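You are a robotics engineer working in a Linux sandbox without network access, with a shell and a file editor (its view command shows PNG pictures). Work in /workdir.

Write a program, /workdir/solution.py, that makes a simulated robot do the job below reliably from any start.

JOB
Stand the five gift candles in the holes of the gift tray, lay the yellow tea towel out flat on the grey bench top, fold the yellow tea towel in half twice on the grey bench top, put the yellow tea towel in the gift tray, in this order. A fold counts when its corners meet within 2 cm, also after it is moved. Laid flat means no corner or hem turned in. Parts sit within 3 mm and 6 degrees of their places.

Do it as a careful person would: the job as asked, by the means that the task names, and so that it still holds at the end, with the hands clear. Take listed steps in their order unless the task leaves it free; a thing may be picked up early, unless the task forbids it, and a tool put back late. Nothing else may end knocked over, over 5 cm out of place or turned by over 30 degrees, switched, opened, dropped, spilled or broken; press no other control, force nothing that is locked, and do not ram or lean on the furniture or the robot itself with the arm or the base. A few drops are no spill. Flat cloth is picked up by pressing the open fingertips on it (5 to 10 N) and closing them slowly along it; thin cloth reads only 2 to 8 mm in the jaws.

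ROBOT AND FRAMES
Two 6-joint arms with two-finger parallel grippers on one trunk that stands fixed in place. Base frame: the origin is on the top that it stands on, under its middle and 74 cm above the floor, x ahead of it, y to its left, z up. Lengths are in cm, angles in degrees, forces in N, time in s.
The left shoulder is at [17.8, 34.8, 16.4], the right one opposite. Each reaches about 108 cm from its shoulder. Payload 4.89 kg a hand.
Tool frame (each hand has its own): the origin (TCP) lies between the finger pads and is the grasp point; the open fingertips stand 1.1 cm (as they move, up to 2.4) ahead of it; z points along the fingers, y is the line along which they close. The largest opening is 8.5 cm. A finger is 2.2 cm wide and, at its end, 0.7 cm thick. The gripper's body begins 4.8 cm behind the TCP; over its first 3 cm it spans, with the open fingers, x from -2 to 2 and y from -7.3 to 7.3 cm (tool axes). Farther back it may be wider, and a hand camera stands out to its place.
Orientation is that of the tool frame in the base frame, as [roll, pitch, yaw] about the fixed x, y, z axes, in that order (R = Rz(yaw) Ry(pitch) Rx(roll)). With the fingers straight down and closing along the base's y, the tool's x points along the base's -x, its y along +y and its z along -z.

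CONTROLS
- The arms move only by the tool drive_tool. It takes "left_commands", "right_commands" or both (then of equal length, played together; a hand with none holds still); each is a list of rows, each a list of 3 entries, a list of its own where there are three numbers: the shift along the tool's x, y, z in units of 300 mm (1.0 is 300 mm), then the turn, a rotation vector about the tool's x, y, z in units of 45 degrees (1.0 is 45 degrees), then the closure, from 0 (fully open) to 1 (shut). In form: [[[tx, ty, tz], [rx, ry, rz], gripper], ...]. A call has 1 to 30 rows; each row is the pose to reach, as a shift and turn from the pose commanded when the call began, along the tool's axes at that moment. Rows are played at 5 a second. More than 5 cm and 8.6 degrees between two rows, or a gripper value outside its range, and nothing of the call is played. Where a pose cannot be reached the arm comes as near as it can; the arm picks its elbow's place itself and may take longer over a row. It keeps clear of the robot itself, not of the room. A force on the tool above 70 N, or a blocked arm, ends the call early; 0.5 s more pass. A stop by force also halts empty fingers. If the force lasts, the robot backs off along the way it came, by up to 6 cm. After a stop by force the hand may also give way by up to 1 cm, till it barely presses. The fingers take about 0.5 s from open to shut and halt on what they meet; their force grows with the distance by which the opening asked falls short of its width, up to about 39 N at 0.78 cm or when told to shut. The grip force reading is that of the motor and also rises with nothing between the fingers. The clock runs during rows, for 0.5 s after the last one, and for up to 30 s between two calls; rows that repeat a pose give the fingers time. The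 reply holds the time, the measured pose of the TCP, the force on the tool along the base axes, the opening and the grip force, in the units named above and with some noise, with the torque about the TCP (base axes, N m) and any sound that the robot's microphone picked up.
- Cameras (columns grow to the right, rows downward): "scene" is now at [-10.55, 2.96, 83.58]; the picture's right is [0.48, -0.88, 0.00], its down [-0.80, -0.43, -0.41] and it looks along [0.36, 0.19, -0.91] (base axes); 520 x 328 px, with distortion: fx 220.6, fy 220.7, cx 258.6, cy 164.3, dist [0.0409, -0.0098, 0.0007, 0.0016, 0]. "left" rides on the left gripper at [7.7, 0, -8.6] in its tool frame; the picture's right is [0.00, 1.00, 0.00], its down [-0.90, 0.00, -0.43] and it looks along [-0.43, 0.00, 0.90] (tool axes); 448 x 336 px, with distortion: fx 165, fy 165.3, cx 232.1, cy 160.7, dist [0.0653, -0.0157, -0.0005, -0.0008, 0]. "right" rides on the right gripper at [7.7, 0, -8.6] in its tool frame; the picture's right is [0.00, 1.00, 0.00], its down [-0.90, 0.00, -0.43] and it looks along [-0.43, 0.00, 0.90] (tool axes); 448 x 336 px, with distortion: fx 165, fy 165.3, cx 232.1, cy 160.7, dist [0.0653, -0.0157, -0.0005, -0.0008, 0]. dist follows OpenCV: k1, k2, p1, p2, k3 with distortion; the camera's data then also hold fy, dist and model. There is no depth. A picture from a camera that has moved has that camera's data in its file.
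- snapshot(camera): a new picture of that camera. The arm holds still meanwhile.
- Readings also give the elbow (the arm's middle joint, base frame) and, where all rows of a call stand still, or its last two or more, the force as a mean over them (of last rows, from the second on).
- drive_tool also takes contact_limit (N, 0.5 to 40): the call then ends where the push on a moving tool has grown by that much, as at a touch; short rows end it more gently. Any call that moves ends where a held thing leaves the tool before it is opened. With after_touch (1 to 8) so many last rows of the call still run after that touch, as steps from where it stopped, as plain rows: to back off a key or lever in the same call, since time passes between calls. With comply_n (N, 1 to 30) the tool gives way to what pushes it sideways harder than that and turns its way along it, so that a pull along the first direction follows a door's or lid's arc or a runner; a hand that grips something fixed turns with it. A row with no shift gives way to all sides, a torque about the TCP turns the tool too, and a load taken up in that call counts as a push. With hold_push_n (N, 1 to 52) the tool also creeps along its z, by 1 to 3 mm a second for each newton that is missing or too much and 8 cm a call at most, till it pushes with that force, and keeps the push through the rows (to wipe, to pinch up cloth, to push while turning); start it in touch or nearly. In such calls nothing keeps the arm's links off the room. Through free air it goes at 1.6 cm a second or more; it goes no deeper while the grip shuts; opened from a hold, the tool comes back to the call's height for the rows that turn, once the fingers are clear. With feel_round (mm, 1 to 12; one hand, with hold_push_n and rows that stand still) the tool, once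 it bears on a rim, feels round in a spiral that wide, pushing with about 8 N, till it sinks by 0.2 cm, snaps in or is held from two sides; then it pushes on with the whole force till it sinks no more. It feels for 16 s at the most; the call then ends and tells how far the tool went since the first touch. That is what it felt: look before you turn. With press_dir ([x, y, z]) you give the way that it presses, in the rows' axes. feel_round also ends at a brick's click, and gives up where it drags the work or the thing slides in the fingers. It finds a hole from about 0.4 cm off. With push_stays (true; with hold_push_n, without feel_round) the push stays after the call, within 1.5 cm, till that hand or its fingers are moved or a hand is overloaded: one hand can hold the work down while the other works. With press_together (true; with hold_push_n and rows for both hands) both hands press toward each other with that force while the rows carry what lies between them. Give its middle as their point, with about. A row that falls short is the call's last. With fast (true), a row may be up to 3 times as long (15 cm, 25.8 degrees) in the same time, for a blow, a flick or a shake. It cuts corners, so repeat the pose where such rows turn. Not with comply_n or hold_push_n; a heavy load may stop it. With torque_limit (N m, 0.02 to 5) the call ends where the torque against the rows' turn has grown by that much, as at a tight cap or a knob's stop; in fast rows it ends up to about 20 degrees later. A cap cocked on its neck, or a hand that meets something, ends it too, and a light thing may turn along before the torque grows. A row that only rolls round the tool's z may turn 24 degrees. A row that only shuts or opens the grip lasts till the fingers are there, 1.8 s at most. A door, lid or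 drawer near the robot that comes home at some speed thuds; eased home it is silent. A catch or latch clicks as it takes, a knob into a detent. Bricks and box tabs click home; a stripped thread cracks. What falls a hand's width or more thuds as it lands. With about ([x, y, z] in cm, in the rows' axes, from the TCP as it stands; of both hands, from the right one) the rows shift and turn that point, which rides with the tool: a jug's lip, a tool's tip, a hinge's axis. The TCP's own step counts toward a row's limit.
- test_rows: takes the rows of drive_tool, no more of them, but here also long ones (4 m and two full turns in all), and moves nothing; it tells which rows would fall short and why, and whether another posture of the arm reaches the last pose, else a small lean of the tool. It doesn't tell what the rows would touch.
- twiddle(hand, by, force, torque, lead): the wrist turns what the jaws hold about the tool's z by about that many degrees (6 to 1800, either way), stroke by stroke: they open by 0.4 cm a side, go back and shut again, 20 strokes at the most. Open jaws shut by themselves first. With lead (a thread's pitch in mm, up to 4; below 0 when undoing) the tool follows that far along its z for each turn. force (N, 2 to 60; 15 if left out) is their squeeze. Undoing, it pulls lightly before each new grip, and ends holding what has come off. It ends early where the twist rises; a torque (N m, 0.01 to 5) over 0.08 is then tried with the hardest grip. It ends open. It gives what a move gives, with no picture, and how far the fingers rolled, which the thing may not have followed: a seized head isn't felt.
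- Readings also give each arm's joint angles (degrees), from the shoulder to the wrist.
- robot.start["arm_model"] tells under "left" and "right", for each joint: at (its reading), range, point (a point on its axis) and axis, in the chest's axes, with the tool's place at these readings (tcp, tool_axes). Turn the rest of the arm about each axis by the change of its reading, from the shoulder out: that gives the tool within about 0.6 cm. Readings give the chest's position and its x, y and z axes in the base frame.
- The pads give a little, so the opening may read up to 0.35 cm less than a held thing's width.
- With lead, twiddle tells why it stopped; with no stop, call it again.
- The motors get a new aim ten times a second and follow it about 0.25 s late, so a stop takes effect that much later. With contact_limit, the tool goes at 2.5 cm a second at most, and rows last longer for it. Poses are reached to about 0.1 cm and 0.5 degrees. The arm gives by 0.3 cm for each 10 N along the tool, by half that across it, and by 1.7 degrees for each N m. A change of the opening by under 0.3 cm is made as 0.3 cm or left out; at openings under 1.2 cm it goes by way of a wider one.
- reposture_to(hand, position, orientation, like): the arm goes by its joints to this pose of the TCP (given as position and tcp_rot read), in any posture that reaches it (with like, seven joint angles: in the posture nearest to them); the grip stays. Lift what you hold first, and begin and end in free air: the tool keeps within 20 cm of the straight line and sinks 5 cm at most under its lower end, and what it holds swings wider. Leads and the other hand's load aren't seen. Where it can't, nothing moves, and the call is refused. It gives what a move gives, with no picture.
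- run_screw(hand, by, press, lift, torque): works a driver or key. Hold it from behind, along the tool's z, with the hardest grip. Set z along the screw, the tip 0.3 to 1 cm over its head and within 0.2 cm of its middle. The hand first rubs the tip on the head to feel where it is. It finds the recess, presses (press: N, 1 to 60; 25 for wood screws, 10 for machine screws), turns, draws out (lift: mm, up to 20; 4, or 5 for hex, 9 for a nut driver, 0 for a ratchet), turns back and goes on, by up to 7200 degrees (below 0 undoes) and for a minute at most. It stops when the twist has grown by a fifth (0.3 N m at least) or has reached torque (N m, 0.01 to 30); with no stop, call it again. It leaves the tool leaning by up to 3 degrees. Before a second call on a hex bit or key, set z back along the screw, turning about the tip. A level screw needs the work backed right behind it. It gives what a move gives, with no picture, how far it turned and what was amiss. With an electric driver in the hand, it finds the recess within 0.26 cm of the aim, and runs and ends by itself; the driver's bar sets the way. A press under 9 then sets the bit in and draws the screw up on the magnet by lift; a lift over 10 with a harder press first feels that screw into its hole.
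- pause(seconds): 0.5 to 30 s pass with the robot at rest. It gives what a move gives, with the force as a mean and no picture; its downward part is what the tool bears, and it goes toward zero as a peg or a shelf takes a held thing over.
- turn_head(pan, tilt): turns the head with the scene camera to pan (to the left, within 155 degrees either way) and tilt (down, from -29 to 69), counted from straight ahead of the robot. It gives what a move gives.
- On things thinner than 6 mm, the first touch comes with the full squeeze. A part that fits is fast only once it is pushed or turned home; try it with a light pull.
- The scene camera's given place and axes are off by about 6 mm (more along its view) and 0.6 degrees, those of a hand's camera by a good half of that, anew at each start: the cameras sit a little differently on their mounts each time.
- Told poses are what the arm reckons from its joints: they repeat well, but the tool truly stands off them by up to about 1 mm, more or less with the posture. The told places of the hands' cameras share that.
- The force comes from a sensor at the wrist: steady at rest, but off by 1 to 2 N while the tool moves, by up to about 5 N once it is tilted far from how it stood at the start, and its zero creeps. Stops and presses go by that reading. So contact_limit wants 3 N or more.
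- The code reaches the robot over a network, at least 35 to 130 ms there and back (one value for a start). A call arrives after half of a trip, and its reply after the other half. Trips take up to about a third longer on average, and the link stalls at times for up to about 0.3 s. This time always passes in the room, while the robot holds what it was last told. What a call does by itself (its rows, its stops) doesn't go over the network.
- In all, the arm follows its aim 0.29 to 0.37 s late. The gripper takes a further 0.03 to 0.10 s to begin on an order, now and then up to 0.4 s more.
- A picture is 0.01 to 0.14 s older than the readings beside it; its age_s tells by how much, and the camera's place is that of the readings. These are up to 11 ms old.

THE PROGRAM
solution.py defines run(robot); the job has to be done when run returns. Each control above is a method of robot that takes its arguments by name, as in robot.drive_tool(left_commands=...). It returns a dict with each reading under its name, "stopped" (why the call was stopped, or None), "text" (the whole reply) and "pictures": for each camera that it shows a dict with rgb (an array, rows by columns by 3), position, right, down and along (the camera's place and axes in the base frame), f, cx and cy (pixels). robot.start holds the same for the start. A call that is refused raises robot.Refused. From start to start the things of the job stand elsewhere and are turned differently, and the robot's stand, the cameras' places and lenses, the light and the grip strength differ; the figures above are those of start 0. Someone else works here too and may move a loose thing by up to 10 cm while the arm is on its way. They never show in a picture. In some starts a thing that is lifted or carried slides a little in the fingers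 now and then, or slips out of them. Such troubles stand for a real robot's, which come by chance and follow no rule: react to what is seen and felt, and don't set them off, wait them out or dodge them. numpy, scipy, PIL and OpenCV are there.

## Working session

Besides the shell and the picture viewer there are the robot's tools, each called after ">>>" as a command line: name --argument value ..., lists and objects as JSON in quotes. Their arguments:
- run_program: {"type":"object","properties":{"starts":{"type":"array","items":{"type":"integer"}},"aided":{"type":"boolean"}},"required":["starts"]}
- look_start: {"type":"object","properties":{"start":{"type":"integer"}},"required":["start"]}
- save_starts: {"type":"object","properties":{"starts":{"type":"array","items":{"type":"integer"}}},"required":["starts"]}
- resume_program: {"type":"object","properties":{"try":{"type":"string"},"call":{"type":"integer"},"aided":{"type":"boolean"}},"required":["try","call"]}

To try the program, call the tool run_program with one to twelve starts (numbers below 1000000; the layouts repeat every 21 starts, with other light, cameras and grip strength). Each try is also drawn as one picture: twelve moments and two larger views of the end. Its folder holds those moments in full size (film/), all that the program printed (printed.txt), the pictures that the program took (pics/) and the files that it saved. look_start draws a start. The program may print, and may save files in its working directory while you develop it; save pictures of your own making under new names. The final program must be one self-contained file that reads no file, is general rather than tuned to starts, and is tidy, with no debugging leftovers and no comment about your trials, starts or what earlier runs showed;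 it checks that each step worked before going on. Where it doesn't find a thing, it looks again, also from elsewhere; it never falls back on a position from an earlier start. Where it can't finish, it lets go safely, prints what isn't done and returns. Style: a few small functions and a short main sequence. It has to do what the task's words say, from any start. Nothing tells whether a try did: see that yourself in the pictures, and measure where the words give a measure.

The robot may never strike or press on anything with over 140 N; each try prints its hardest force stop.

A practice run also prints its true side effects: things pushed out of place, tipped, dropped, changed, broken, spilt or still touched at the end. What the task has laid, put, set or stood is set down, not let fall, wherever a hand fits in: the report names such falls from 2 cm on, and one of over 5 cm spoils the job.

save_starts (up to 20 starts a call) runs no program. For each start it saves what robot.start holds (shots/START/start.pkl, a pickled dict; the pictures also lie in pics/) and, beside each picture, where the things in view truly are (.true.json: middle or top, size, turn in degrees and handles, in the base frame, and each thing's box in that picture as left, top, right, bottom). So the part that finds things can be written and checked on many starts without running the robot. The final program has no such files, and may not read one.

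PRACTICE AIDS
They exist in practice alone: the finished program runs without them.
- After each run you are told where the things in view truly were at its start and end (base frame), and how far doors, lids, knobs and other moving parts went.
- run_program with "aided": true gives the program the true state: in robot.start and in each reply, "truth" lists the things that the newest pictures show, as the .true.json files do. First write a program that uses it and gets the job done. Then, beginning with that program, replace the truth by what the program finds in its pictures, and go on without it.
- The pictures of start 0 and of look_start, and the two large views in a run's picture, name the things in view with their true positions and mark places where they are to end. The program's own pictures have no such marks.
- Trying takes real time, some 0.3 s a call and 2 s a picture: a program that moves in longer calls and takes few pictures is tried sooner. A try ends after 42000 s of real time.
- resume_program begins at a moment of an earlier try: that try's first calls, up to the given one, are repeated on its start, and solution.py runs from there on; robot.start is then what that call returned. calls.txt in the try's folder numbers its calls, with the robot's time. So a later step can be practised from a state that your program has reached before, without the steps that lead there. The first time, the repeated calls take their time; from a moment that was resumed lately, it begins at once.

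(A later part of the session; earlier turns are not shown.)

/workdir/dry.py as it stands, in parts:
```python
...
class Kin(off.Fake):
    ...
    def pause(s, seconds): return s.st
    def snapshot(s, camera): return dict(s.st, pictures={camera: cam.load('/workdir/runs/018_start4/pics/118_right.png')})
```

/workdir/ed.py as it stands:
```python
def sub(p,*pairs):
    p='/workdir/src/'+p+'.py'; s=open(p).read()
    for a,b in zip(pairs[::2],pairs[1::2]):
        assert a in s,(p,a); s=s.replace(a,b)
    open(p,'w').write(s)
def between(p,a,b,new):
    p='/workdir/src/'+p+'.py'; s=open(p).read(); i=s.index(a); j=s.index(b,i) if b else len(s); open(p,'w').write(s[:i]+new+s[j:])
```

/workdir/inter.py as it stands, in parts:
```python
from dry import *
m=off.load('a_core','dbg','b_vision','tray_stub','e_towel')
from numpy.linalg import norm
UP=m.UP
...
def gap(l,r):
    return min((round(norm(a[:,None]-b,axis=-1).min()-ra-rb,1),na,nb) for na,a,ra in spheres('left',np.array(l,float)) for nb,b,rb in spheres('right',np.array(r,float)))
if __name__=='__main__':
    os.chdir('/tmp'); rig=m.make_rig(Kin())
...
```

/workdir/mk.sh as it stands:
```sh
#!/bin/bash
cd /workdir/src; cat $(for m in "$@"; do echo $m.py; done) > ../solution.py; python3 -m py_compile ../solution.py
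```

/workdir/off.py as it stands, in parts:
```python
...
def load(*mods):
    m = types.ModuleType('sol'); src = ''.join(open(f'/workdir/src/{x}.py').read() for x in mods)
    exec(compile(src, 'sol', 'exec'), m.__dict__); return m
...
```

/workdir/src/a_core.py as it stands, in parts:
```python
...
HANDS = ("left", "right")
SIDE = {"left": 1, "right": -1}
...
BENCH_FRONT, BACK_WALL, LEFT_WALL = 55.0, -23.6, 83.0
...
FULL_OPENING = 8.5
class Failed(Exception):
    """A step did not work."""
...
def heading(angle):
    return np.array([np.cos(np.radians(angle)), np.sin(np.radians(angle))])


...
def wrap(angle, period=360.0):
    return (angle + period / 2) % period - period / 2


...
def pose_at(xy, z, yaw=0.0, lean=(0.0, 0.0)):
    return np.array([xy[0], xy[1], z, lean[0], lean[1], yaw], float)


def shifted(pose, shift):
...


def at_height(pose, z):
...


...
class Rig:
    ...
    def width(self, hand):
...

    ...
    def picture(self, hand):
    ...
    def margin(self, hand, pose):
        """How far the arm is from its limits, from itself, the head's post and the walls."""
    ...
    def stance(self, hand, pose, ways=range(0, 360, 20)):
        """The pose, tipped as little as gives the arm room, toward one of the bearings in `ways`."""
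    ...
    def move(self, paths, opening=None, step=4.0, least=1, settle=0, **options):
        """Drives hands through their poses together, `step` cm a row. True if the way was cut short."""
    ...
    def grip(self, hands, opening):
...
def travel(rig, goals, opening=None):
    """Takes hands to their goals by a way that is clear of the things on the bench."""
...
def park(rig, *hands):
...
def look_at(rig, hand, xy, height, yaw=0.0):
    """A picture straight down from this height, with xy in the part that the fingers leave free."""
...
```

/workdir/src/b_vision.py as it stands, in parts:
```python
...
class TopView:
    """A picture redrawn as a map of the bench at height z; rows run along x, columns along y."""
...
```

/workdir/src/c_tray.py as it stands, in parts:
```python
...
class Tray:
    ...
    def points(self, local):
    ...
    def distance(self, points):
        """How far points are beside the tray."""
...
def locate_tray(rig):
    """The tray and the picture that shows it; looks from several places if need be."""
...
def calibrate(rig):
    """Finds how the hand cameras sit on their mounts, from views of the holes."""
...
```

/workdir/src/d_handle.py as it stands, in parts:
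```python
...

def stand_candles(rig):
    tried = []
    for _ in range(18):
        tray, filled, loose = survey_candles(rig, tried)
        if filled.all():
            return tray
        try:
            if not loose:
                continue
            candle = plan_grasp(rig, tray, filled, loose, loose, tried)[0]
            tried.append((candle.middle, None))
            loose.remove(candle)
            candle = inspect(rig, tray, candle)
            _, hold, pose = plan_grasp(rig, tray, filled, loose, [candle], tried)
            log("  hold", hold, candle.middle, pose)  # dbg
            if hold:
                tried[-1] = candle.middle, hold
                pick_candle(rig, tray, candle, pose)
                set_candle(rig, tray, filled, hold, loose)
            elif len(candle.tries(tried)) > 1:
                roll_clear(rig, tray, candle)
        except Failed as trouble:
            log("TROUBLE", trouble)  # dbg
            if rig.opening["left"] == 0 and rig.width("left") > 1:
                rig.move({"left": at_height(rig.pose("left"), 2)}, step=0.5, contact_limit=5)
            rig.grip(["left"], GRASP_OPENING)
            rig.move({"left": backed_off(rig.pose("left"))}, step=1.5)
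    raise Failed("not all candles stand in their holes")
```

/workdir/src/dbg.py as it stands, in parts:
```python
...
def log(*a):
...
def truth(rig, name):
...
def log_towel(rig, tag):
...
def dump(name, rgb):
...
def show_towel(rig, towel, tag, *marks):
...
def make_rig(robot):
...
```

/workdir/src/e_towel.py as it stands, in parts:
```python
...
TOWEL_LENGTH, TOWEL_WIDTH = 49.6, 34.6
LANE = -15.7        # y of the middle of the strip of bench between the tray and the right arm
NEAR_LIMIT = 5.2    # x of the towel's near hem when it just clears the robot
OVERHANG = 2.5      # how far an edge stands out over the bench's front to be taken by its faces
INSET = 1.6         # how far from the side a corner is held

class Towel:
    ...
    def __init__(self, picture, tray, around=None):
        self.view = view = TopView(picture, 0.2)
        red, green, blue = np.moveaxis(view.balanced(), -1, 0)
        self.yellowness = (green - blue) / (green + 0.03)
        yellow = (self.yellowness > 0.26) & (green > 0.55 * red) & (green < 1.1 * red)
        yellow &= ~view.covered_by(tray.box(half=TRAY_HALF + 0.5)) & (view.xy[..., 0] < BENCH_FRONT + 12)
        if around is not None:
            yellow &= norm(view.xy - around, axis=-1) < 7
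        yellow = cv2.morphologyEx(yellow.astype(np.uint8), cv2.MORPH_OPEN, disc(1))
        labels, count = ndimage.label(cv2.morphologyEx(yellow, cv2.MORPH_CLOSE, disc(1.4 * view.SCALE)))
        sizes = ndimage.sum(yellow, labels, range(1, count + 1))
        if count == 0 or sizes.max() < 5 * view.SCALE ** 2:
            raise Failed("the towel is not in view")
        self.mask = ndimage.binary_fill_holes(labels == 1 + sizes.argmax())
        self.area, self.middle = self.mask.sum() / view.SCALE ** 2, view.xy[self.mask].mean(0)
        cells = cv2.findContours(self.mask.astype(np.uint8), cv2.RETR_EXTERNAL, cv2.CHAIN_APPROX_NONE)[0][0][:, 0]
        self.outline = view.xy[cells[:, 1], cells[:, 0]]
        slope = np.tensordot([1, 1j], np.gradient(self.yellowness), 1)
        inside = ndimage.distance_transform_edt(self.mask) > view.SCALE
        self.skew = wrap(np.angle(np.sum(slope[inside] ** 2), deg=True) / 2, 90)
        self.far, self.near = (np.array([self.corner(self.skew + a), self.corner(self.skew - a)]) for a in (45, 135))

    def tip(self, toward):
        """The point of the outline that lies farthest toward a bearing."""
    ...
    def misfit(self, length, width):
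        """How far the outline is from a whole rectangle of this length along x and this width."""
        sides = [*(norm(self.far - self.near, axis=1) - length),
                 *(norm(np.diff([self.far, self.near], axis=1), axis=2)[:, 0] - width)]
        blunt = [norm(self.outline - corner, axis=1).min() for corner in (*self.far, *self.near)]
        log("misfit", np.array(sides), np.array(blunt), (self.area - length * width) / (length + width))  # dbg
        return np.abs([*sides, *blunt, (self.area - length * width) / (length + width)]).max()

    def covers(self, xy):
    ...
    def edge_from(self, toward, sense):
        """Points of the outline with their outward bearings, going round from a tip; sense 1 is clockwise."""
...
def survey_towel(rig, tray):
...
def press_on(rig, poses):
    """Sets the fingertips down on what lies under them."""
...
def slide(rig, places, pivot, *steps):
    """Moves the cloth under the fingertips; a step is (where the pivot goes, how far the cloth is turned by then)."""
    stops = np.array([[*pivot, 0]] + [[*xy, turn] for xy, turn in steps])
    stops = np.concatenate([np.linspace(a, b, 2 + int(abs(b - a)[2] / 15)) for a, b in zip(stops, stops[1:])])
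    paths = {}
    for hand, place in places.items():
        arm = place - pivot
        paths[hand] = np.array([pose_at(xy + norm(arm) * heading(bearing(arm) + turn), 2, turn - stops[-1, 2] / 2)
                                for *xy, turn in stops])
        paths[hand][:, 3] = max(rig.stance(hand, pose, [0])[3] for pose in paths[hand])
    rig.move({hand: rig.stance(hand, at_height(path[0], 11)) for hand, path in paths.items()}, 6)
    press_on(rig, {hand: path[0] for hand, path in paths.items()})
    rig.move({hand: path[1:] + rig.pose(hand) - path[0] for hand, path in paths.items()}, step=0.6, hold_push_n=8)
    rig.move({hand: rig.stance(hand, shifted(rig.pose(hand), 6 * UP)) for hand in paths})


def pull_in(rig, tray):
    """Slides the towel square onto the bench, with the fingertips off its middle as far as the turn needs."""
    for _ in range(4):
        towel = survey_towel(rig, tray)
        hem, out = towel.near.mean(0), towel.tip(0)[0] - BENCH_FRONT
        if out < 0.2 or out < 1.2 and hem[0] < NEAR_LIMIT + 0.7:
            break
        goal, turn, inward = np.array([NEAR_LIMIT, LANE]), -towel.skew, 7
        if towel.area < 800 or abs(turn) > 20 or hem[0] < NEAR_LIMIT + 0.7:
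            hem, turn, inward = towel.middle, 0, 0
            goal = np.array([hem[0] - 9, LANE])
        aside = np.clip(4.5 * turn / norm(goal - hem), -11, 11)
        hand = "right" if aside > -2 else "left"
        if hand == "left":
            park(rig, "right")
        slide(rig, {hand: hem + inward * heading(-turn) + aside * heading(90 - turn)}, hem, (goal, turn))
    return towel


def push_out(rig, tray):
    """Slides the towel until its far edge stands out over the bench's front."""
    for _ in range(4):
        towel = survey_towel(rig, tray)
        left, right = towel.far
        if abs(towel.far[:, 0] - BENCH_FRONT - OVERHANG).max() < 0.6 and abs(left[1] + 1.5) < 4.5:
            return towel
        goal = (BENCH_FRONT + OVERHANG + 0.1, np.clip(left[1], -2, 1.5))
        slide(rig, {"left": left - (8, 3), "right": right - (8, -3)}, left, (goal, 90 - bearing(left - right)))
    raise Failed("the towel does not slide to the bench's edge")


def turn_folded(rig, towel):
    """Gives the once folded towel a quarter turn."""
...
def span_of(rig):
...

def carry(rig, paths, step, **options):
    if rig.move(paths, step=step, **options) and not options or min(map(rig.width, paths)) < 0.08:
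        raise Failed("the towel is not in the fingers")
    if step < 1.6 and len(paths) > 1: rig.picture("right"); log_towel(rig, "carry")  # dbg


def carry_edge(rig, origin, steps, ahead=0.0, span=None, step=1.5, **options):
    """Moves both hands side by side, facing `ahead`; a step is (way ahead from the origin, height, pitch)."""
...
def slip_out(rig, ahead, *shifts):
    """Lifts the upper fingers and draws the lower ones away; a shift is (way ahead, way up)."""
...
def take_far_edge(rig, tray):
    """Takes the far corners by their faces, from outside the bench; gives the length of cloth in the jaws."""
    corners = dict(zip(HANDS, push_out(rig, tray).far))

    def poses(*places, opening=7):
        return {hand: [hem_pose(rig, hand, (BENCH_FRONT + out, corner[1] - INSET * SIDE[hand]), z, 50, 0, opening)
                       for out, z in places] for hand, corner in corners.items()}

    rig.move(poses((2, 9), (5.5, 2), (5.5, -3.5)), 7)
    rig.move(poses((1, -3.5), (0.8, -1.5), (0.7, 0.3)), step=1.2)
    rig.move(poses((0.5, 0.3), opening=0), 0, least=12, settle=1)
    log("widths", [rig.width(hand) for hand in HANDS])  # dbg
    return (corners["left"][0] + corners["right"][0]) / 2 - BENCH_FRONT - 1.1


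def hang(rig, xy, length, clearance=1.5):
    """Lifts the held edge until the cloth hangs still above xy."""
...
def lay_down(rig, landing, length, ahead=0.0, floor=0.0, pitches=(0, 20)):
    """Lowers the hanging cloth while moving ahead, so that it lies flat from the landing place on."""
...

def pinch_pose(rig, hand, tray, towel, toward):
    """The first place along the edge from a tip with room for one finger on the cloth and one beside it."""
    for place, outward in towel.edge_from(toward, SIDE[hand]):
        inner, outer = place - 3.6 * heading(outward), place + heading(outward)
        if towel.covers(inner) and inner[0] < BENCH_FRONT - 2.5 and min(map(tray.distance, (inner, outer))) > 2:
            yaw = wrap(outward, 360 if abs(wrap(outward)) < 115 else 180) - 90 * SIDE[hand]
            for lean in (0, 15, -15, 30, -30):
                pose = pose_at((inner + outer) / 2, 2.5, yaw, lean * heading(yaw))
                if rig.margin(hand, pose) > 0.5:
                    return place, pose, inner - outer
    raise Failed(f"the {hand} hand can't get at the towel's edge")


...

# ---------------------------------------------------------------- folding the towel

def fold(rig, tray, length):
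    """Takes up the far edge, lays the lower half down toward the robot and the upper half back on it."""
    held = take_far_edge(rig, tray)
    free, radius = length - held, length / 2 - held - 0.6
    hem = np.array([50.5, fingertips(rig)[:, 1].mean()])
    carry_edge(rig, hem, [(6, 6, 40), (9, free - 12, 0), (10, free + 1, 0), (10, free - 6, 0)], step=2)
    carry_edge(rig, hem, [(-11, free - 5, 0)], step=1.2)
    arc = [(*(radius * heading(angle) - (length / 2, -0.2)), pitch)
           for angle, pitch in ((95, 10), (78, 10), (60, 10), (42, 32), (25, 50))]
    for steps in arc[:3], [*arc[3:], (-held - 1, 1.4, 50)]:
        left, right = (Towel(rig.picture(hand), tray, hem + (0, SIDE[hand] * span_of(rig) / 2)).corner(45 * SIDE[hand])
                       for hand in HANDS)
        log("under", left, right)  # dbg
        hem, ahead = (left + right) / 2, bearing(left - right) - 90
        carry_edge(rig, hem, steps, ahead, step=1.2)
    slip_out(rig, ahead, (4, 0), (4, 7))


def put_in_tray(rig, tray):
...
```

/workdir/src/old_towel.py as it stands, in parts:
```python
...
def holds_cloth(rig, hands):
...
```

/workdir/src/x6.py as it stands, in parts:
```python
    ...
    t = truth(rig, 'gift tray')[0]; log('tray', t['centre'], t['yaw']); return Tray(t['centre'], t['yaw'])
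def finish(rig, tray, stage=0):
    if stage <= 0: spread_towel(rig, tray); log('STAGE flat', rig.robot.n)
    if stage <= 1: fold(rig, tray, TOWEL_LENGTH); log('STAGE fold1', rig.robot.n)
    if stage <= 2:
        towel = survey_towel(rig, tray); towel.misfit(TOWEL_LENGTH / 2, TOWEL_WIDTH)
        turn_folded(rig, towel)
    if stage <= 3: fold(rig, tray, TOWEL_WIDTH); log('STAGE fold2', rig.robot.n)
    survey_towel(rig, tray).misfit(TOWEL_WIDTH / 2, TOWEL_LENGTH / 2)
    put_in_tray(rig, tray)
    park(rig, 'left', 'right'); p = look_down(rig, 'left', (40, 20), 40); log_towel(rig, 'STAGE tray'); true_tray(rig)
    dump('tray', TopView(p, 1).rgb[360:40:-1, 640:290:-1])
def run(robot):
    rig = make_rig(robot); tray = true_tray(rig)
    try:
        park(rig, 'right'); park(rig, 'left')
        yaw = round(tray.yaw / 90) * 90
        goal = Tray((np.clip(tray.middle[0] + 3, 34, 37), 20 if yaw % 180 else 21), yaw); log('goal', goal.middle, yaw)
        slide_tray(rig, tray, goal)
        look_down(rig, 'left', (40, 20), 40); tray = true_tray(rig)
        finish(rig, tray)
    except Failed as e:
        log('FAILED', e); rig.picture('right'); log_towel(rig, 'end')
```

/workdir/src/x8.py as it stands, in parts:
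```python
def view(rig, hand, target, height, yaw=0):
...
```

View /workdir/v/a.png

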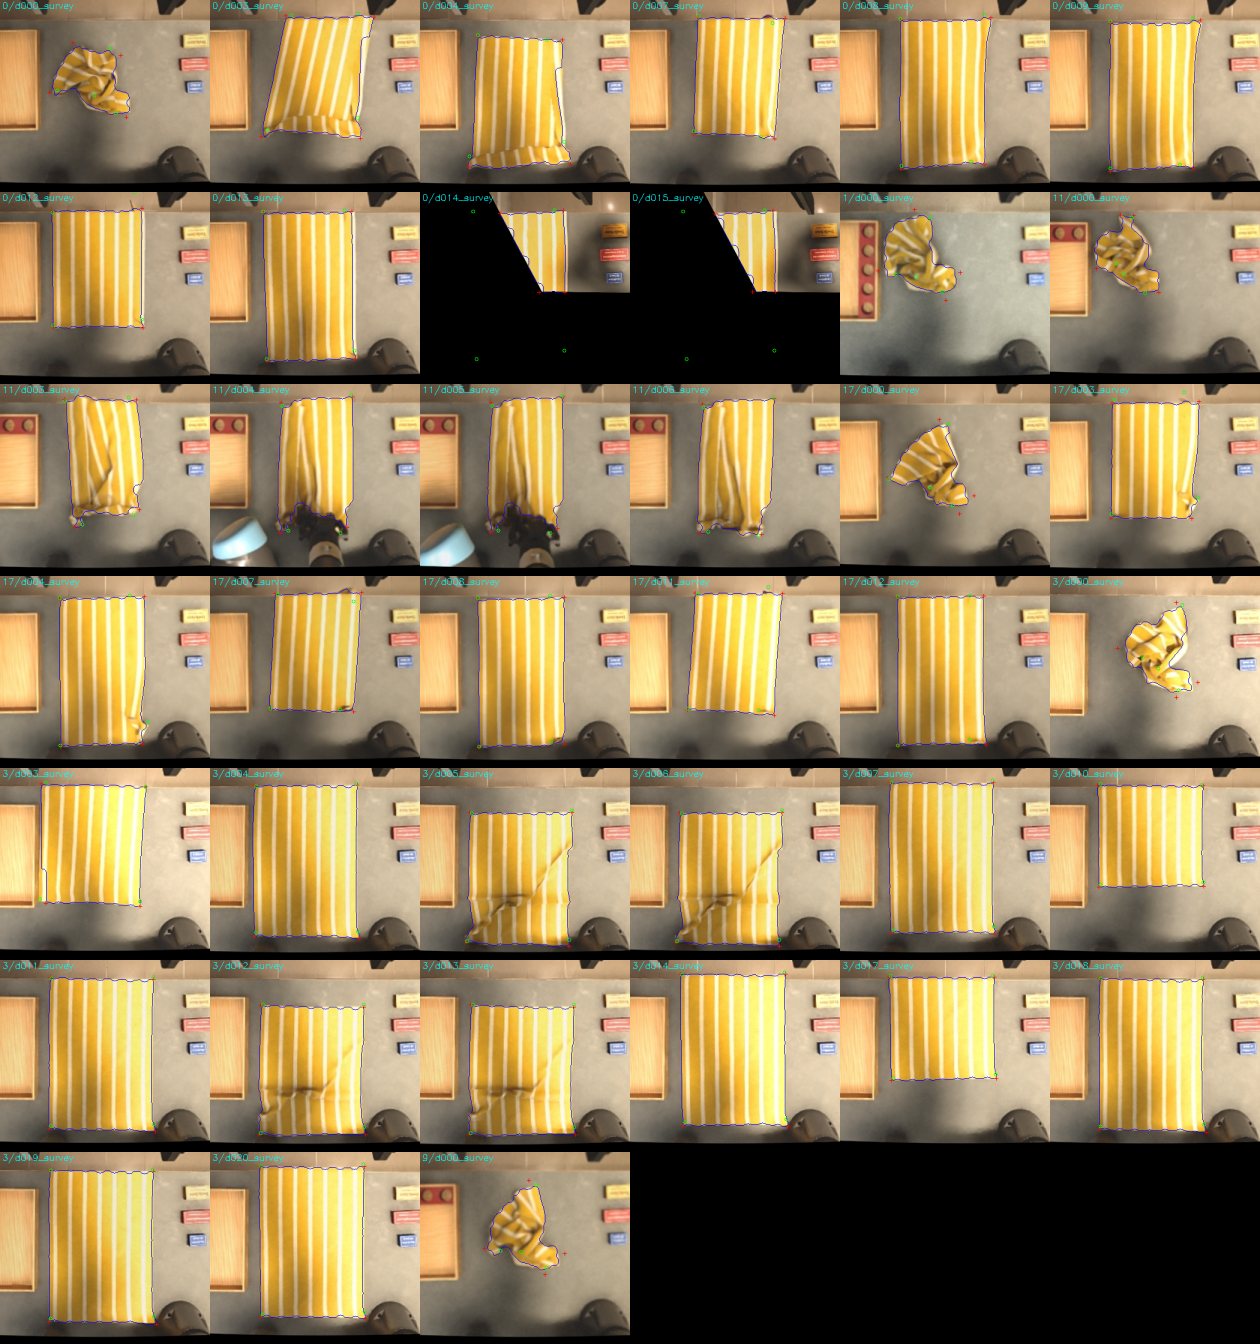

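```bash
cd /workdir && cp src/e_towel.py src/old_towel3.py && python3 - <<'E'
from ed import *
sub('e_towel','norm(view.xy - around, axis=-1) < 7','norm(view.xy - around, axis=-1) < 9',
'''        self.skew = wrap(np.angle(np.sum(slope[inside] ** 2), deg=True) / 2, 90)
''','''        stripes = np.angle(-np.sum(slope[inside] ** 2), deg=True) / 2
        self.lengthwise, self.skew = abs(stripes) < 45, wrap(stripes, 90)
''',
'- BENCH_FRONT - 1.1','- BENCH_FRONT',
'[(-11, free - 5, 0)]','[(-7.5, free - 5, 0)]',
'''    rig.move({hand: rig.stance(hand, shifted(rig.pose(hand), 6 * UP)) for hand in paths})
''','''    rig.move({hand: rig.stance(hand, shifted(rig.pose(hand), 6 * UP)) for hand in paths}, 6.5)
''')
between('e_towel','def pull_in','def push_out','''def pull_in(rig, tray):
    """Slides the towel toward the robot until it no longer hangs over the bench's front."""
    for _ in range(3):
        towel = survey_towel(rig, tray)
        hem, room = towel.near.mean(0), towel.tip(180)[0] - NEAR_LIMIT
        if towel.tip(0)[0] < BENCH_FRONT + 0.3 or room < 0.6:
            return towel
        if towel.area > HEAP_AREA and towel.lengthwise and towel.covers(hem + (7, 0)):
            slide(rig, {"right": hem + (7, 0)}, hem, ((hem[0] - room, LANE), 0))
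        else:
            slide(rig, {"right": towel.middle}, towel.middle, ((towel.middle[0] - min(room, 9), LANE), 0))
    return survey_towel(rig, tray)


''')
sub('e_towel','INSET = 1.6 ','HEAP_AREA = 800     # a towel that covers less than this has no sides to go by\nINSET = 1.6 ')
between('e_towel','def pinch_pose','# ---------------------------------------------------------------- folding','''def pinch_poses(rig, hand, tray, towel, toward):
    """The places along the edge from a tip with room for one finger on the cloth and one beside it."""
    for place, outward in towel.edge_from(toward, SIDE[hand]):
        inner, outer = place - 3.6 * heading(outward), place + heading(outward)
        if towel.covers(inner) and inner[0] < BENCH_FRONT - 2.5 and min(map(tray.distance, (inner, outer))) > 2:
            yaw = wrap(outward, 360 if abs(wrap(outward)) < 115 else 180) - 90 * SIDE[hand]
            for turn, lean, way in itertools.product((0, 180 * SIDE[hand]), (0, 15, 30), (yaw, yaw + 180)):
                pose = pose_at((inner + outer) / 2, 2.5, yaw + turn, lean * heading(way))
                if rig.margin(hand, pose) > 0.5:
                    yield pose, inner - outer
                    break


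def pinch_tip(rig, hand, tray, towel, toward):
    """Holds the cloth down with one finger and scoops its edge up with the other."""
    for pose, stroke in itertools.islice(pinch_poses(rig, hand, tray, towel, toward), 0, 5, 2):
        show_towel(rig, towel, "pinch", pose[:2] - stroke / 2, pose[:2] + stroke / 2)  # dbg
        rig.move({hand: rig.stance(hand, at_height(pose, 11))}, norm(stroke))
        press_on(rig, {hand: pose})
        rig.move({hand: shifted(rig.pose(hand), stroke / 2)}, 0, least=14, settle=2, hold_push_n=7)
        log("pinch", hand, rig.pose(hand), "->", rig.width(hand))  # dbg
        rig.move({hand: shifted(rig.pose(hand), 0.6 * UP)})
        if holds_cloth(rig, hand):
            return
    raise Failed(f"the {hand} hand can't get hold of the towel's edge")


def stretch(rig):
    """Lifts the towel clear of the bench and draws it taut between the hands; gives their distance."""
    carry_edge(rig, (40, LANE), [(0, 51, 0)], span=span_of(rig) - 1, step=2.5)
    carry_edge(rig, (40, LANE), [(0, 51, 0)], span=58, step=0.5, contact_limit=3.5)
    log("span", round(span_of(rig), 1))  # dbg
    return span_of(rig) - 1


def drag_on(rig, span):
    """Lowers the towel in front of the bench and draws it on over the edge, which strokes it open."""
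    steps = (62, 51, 0), (62, 20, 0), (48, 14, 0), (32, 8, 0), (25, 7, 0), (21, 1.5, 0)
    carry_edge(rig, (0, LANE), steps, span=span if span < TOWEL_WIDTH else 29, step=2.5)
    slip_out(rig, 0, (-2.5, 0), (1, 2), (1, 8))


def set_down(rig):
    """Lays whatever cloth the hands still hold on the bench and lets go of it."""
    holding = [hand for hand in HANDS if holds_cloth(rig, hand)]
    places = {hand: (LANE + 9 * SIDE[hand] * (len(holding) - 1)) for hand in holding}
    for hand in set(HANDS) - set(holding):
        rig.grip([hand], FULL_OPENING)
        park(rig, hand)
    if holding:
        rig.move({hand: [rig.stance(hand, pose_at((x, y), z, -90 * SIDE[hand])) for x, z in ((48, 45), (27, 3.5))]
                  for hand, y in places.items()}, step=2.5)
        rig.grip(holding, 6)
        park(rig, *holding)


def spread_once(rig, tray, towel):
    """Hangs the towel from a short side if one lies open, else from a long one so that the short sides fall open."""
    far, left = norm(np.subtract(*towel.far)), norm(towel.far[0] - towel.near[0])
    log("spread", round(towel.area), "lengthwise" if towel.lengthwise else "crosswise", round(far, 1), round(left, 1))  # dbg
    if towel.lengthwise and towel.area > 1300 and far > TOWEL_WIDTH - 1.5:
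        length = TOWEL_LENGTH - take_far_edge(rig, tray)
        hang(rig, (22, LANE), length)
        lay_down(rig, (22, LANE), length)
        slip_out(rig, 0, (3, 2), (0, 8))
        return
    by_far_side = far > TOWEL_WIDTH - 1.5 if towel.lengthwise else left < TOWEL_WIDTH - 2
    tips = (-20, 90) if towel.area < HEAP_AREA else (-45, 45) if by_far_side else (45, 135)
    for hand, toward in zip(("right", "left"), tips):
        pinch_tip(rig, hand, tray, towel, toward)
    drag_on(rig, stretch(rig))


def spread_towel(rig, tray):
    for _ in range(9):
        try:
            towel = pull_in(rig, tray)
            if towel.misfit(TOWEL_LENGTH, TOWEL_WIDTH) < 1.3:
                return
            spread_once(rig, tray, towel)
        except Failed as trouble:
            log("TROUBLE", trouble)  # dbg
            set_down(rig)
    raise Failed("the towel does not lie flat")


''')
sub('e_towel','''def carry(rig, paths, step, **options):
    if rig.move(paths, step=step, **options) and not options or min(map(rig.width, paths)) < 0.08:
''','''def holds_cloth(rig, hand):
    return rig.opening[hand] == 0 and rig.width(hand) > 0.08


def carry(rig, paths, step, **options):
    if rig.move(paths, step=step, **options) and not options or not all(holds_cloth(rig, hand) for hand in paths):
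''','(self.area - length * width) / (length + width))  # dbg','round((self.area - length * width) / (length + width), 2))  # dbg')
open('src/f_main.py','w').write('''

# ---------------------------------------------------------------- making room

def slide_tray(rig, goal):
    """Takes the tray by a wall and slides it to the goal; gives where it then stands."""
    for _ in range(4):
        tray = locate_tray(rig)[0]
        turn = wrap(goal.yaw - tray.yaw)
        log("tray", rig.robot.n, tray.middle, round(tray.yaw, 1), [(t["centre"], t["yaw"]) for t in truth(rig, "gift tray")])  # dbg
        if norm(goal.middle - tray.middle) < 1 and abs(turn) < 3:
            return tray
        ways = [[pose_at(place.points([x, y, 0]), 3.7, wrap(tray.yaw + across, 180) + more) for place, more in ((tray, 0), (goal, turn))]
                for x, y, across in ((-14.7, 0, 90), (-1, 15.7, 0), (-1, -15.7, 0))]
        start, end = max(ways, key=lambda way: way[0][1] + 20 * min(1, *(rig.margin("left", at_height(pose, z))
                                                                        for pose in way for z in (3.7, 10))))
        travel(rig, {"left": at_height(start, 7)}, 2.6)
        if not rig.move({"left": start}, step=0.5, contact_limit=6):
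            rig.move({"left": start}, 0, least=3)
            rig.move({"left": end}, step=0.8, least=abs(turn) / 3 + 1)
            rig.grip(["left"], 2.6)
    raise Failed("the tray does not slide to its place")


def out_of_lane(tray):
    """The nearest place where the tray stands square and leaves room for the spread towel."""
    yaw = round(tray.yaw / 90) * 90
    return Tray((np.clip(tray.middle[0] + 3, 34, 37), 20 if yaw % 180 else 21), yaw)
''')
open('src/x6.py','w').write('''def finish(rig, tray, stage=0):
    if stage <= 0: spread_towel(rig, tray); log('STAGE flat', rig.robot.n)
    if stage <= 1: fold(rig, tray, TOWEL_LENGTH); log('STAGE fold1', rig.robot.n)
    if stage <= 2:
        towel = survey_towel(rig, tray); towel.misfit(TOWEL_LENGTH / 2, TOWEL_WIDTH)
        turn_folded(rig, towel)
    if stage <= 3: fold(rig, tray, TOWEL_WIDTH); log('STAGE fold2', rig.robot.n)
    survey_towel(rig, tray).misfit(TOWEL_WIDTH / 2, TOWEL_LENGTH / 2)
    put_in_tray(rig, tray)
    park(rig, 'left', 'right'); p = look_at(rig, 'left', tray.middle, 40); log_towel(rig, 'STAGE tray')
    dump('tray_survey', TopView(p, 1).rgb[360:40:-1, 640:290:-1])
def run(robot):
    rig = make_rig(robot)
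    try:
        calibrate(rig); log('mount', {h: m.round(3).tolist() for h, m in rig.mount.items()})
        home = locate_tray(rig)[0]
        finish(rig, slide_tray(rig, out_of_lane(home)))
        slide_tray(rig, home)
    except Failed as e:
        log('FAILED', e); rig.picture('right'); log_towel(rig, 'end')
''')
E
cat > /tmp/d1.py <<'E'
import sys,os; sys.path.insert(0,'/workdir'); os.chdir('/tmp')
from inter import *
m=off.load('a_core','dbg','b_vision','c_tray','d_candle','d_handle','e_towel','f_main')
np.set_printoptions(precision=1,suppress=True,linewidth=200)
m.log=lambda *a: print(*a) if '!!' in str(a[0]) else None
old=m.check_path
def cp(rig,paths,points):
    old(rig,paths,points); hs=list(paths)
    g=min((gap(*[p[hs.index(h)] if h in hs else rig.pose(h) for h in m.HANDS]),p.round().tolist()) for p in points[::2])
    if g[0][0]<4: print('  gap',g)
m.check_path=cp; m.show_towel=lambda *a:None
class Rect(m.Towel):
    def __init__(s,x0,x1,y0,y1,lengthwise=True):
        s.view=v=m.TopView(cam.load('/workdir/runs/018_start4/pics/118_right.png')); s.mask=(v.xy[...,0]>=x0)&(v.xy[...,0]<=x1)&(v.xy[...,1]>=y0)&(v.xy[...,1]<=y1)
        s.area,s.middle=s.mask.sum()/25,v.xy[s.mask].mean(0); c=m.cv2.findContours(s.mask.astype(np.uint8),m.cv2.RETR_EXTERNAL,m.cv2.CHAIN_APPROX_NONE)[0][0][:,0]
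        s.outline=v.xy[c[:,1],c[:,0]]; s.skew=0; s.lengthwise=lengthwise; s.far=np.array([[x1,y1],[x1,y0]],float); s.near=np.array([[x0,y1],[x0,y0]],float)
def script(*ts):
    ts=list(ts)
    def sv(rig,tray):
        m.park(rig,'left'); m.look_at(rig,'right',(32,m.LANE),54); return ts.pop(0)
    m.survey_towel=sv
def go(name,f):
    print(name); rig=m.make_rig(Kin()); m.park(rig,'left'); m.look_at(rig,'right',(32,m.LANE),54)
    try: f(rig); m.park(rig,'left','right')
    except m.Failed as e: print('  FAILED',e)
tray=m.Tray((34,20),90)
if __name__=='__main__':
    for t in (Rect(5.2,54.8,-30,-2),Rect(18,52.6,-33,2,False),Rect(18,48,-33,2,False)):
        rig=m.make_rig(Kin())
        for h,a in (('right',45),('left',135)): print(next(m.pinch_poses(rig,h,tray,t,a))[0])
        go('spread',lambda r:m.spread_once(r,tray,t))
    script(Rect(18,57,-30,2),Rect(5.2,54,-30,2)); go('pull',lambda r:m.pull_in(r,tray))
    script(Rect(5.2,54.8,-33,1.6),Rect(8,57.6,-33,1.6)); go('face',lambda r:m.spread_once(r,tray,Rect(5.2,54.8,-33,1.6)))
    go('turn',lambda r:m.turn_folded(r,Rect(26,50.8,-33,1.6)))
    for t in ((34,20,90),(37,20,90),(37,20,-90),(34,21,0),(37,21,180)):
        script(Rect(40,57.6,-25,0)); go(f'put {t}',lambda r:m.put_in_tray(r,m.Tray(t[:2],t[2])))
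E
python3 /tmp/d1.py
```

```text
[ 52.   -3.3   2.5  -0.    0.  180. ]
[  7.6  -3.3   2.5  30.    0.  180. ]
spread
   !! margin left -1.4 [ 11.8  -0.1  12.2  54.3  23.1 160.3]
   !! margin left -1.5 [ 10.5  -4.5   8.3  59.1  17.2 156. ]
[ 51.6   0.7   2.5  -0.    0.  180. ]
[19.   0.7  2.5  0.   0.   0. ]
spread
[ 25.4   0.7   2.5  -0.    0.  180. ]
[19.   0.7  2.5  0.   0.   0. ]
spread
pull
   !! margin right -0.1 [ 12.2 -15.7   4.8   3.3   5.8   0. ]
face
turn
put (34, 20, 90)
put (37, 20, 90)
put (37, 20, -90)
  gap ((np.float64(3.4), 'w1', 'w2'), [[48.0, 31.0, 21.0, 0.0, -30.0, -180.0], [26.0, 31.0, 21.0, 0.0, -30.0, 0.0]])
  gap ((np.float64(3.4), 'w1', 'w2'), [[48.0, 31.0, 18.0, 0.0, -30.0, -180.0], [26.0, 31.0, 18.0, 0.0, -30.0, 0.0]])
put (34, 21, 0)
put (37, 21, 180)
```

```bash
cd /workdir && python3 - <<'E'
from ed import *
sub('e_towel','''            for turn, lean, way in itertools.product((0, 180 * SIDE[hand]), (0, 15, 30), (yaw, yaw + 180)):
                pose = pose_at((inner + outer) / 2, 2.5, yaw + turn, lean * heading(way))
                if rig.margin(hand, pose) > 0.5:
''','''            for lean in (0, 15, -15, 30, -30, 42, -42):
                pose = pose_at((inner + outer) / 2, 2.5, yaw, lean * heading(yaw))
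                if min(rig.margin(hand, pose), rig.margin(hand, at_height(pose, 11))) > 0.3:
''','(inner, outer))) > 2:','(inner, outer))) > 1.5:',
'rig.move({hand: rig.stance(hand, at_height(pose, 11))}, norm(stroke))','rig.move({hand: at_height(pose, 11)}, norm(stroke))',
'''    carry_edge(rig, (0, LANE), steps, span=span if span < TOWEL_WIDTH else 29, step=2.5)
''','''    y, span = (LANE, span) if span < TOWEL_WIDTH else (LANE - 2.5, 28)
    carry_edge(rig, (0, y), steps, span=span, step=2.5)
''')
E
python3 /tmp/d1.py | head -14; ./mk.sh a_core dbg b_vision c_tray d_candle d_handle e_towel f_main x6
```

```text
[ 52.   -3.3   2.5  -0.    0.  180. ]
[ 7.6 -3.3  2.5 42.   0.   0. ]
spread
[ 51.6   0.7   2.5  -0.    0.  180. ]
[19.   0.7  2.5  0.   0.   0. ]
spread
[ 47.    0.7   2.5  -0.    0.  180. ]
[19.   0.7  2.5  0.   0.   0. ]
spread
pull
   !! margin right -0.1 [ 12.2 -15.7   4.8   3.3   5.8   0. ]
face
turn
put (34, 20, 90)
```

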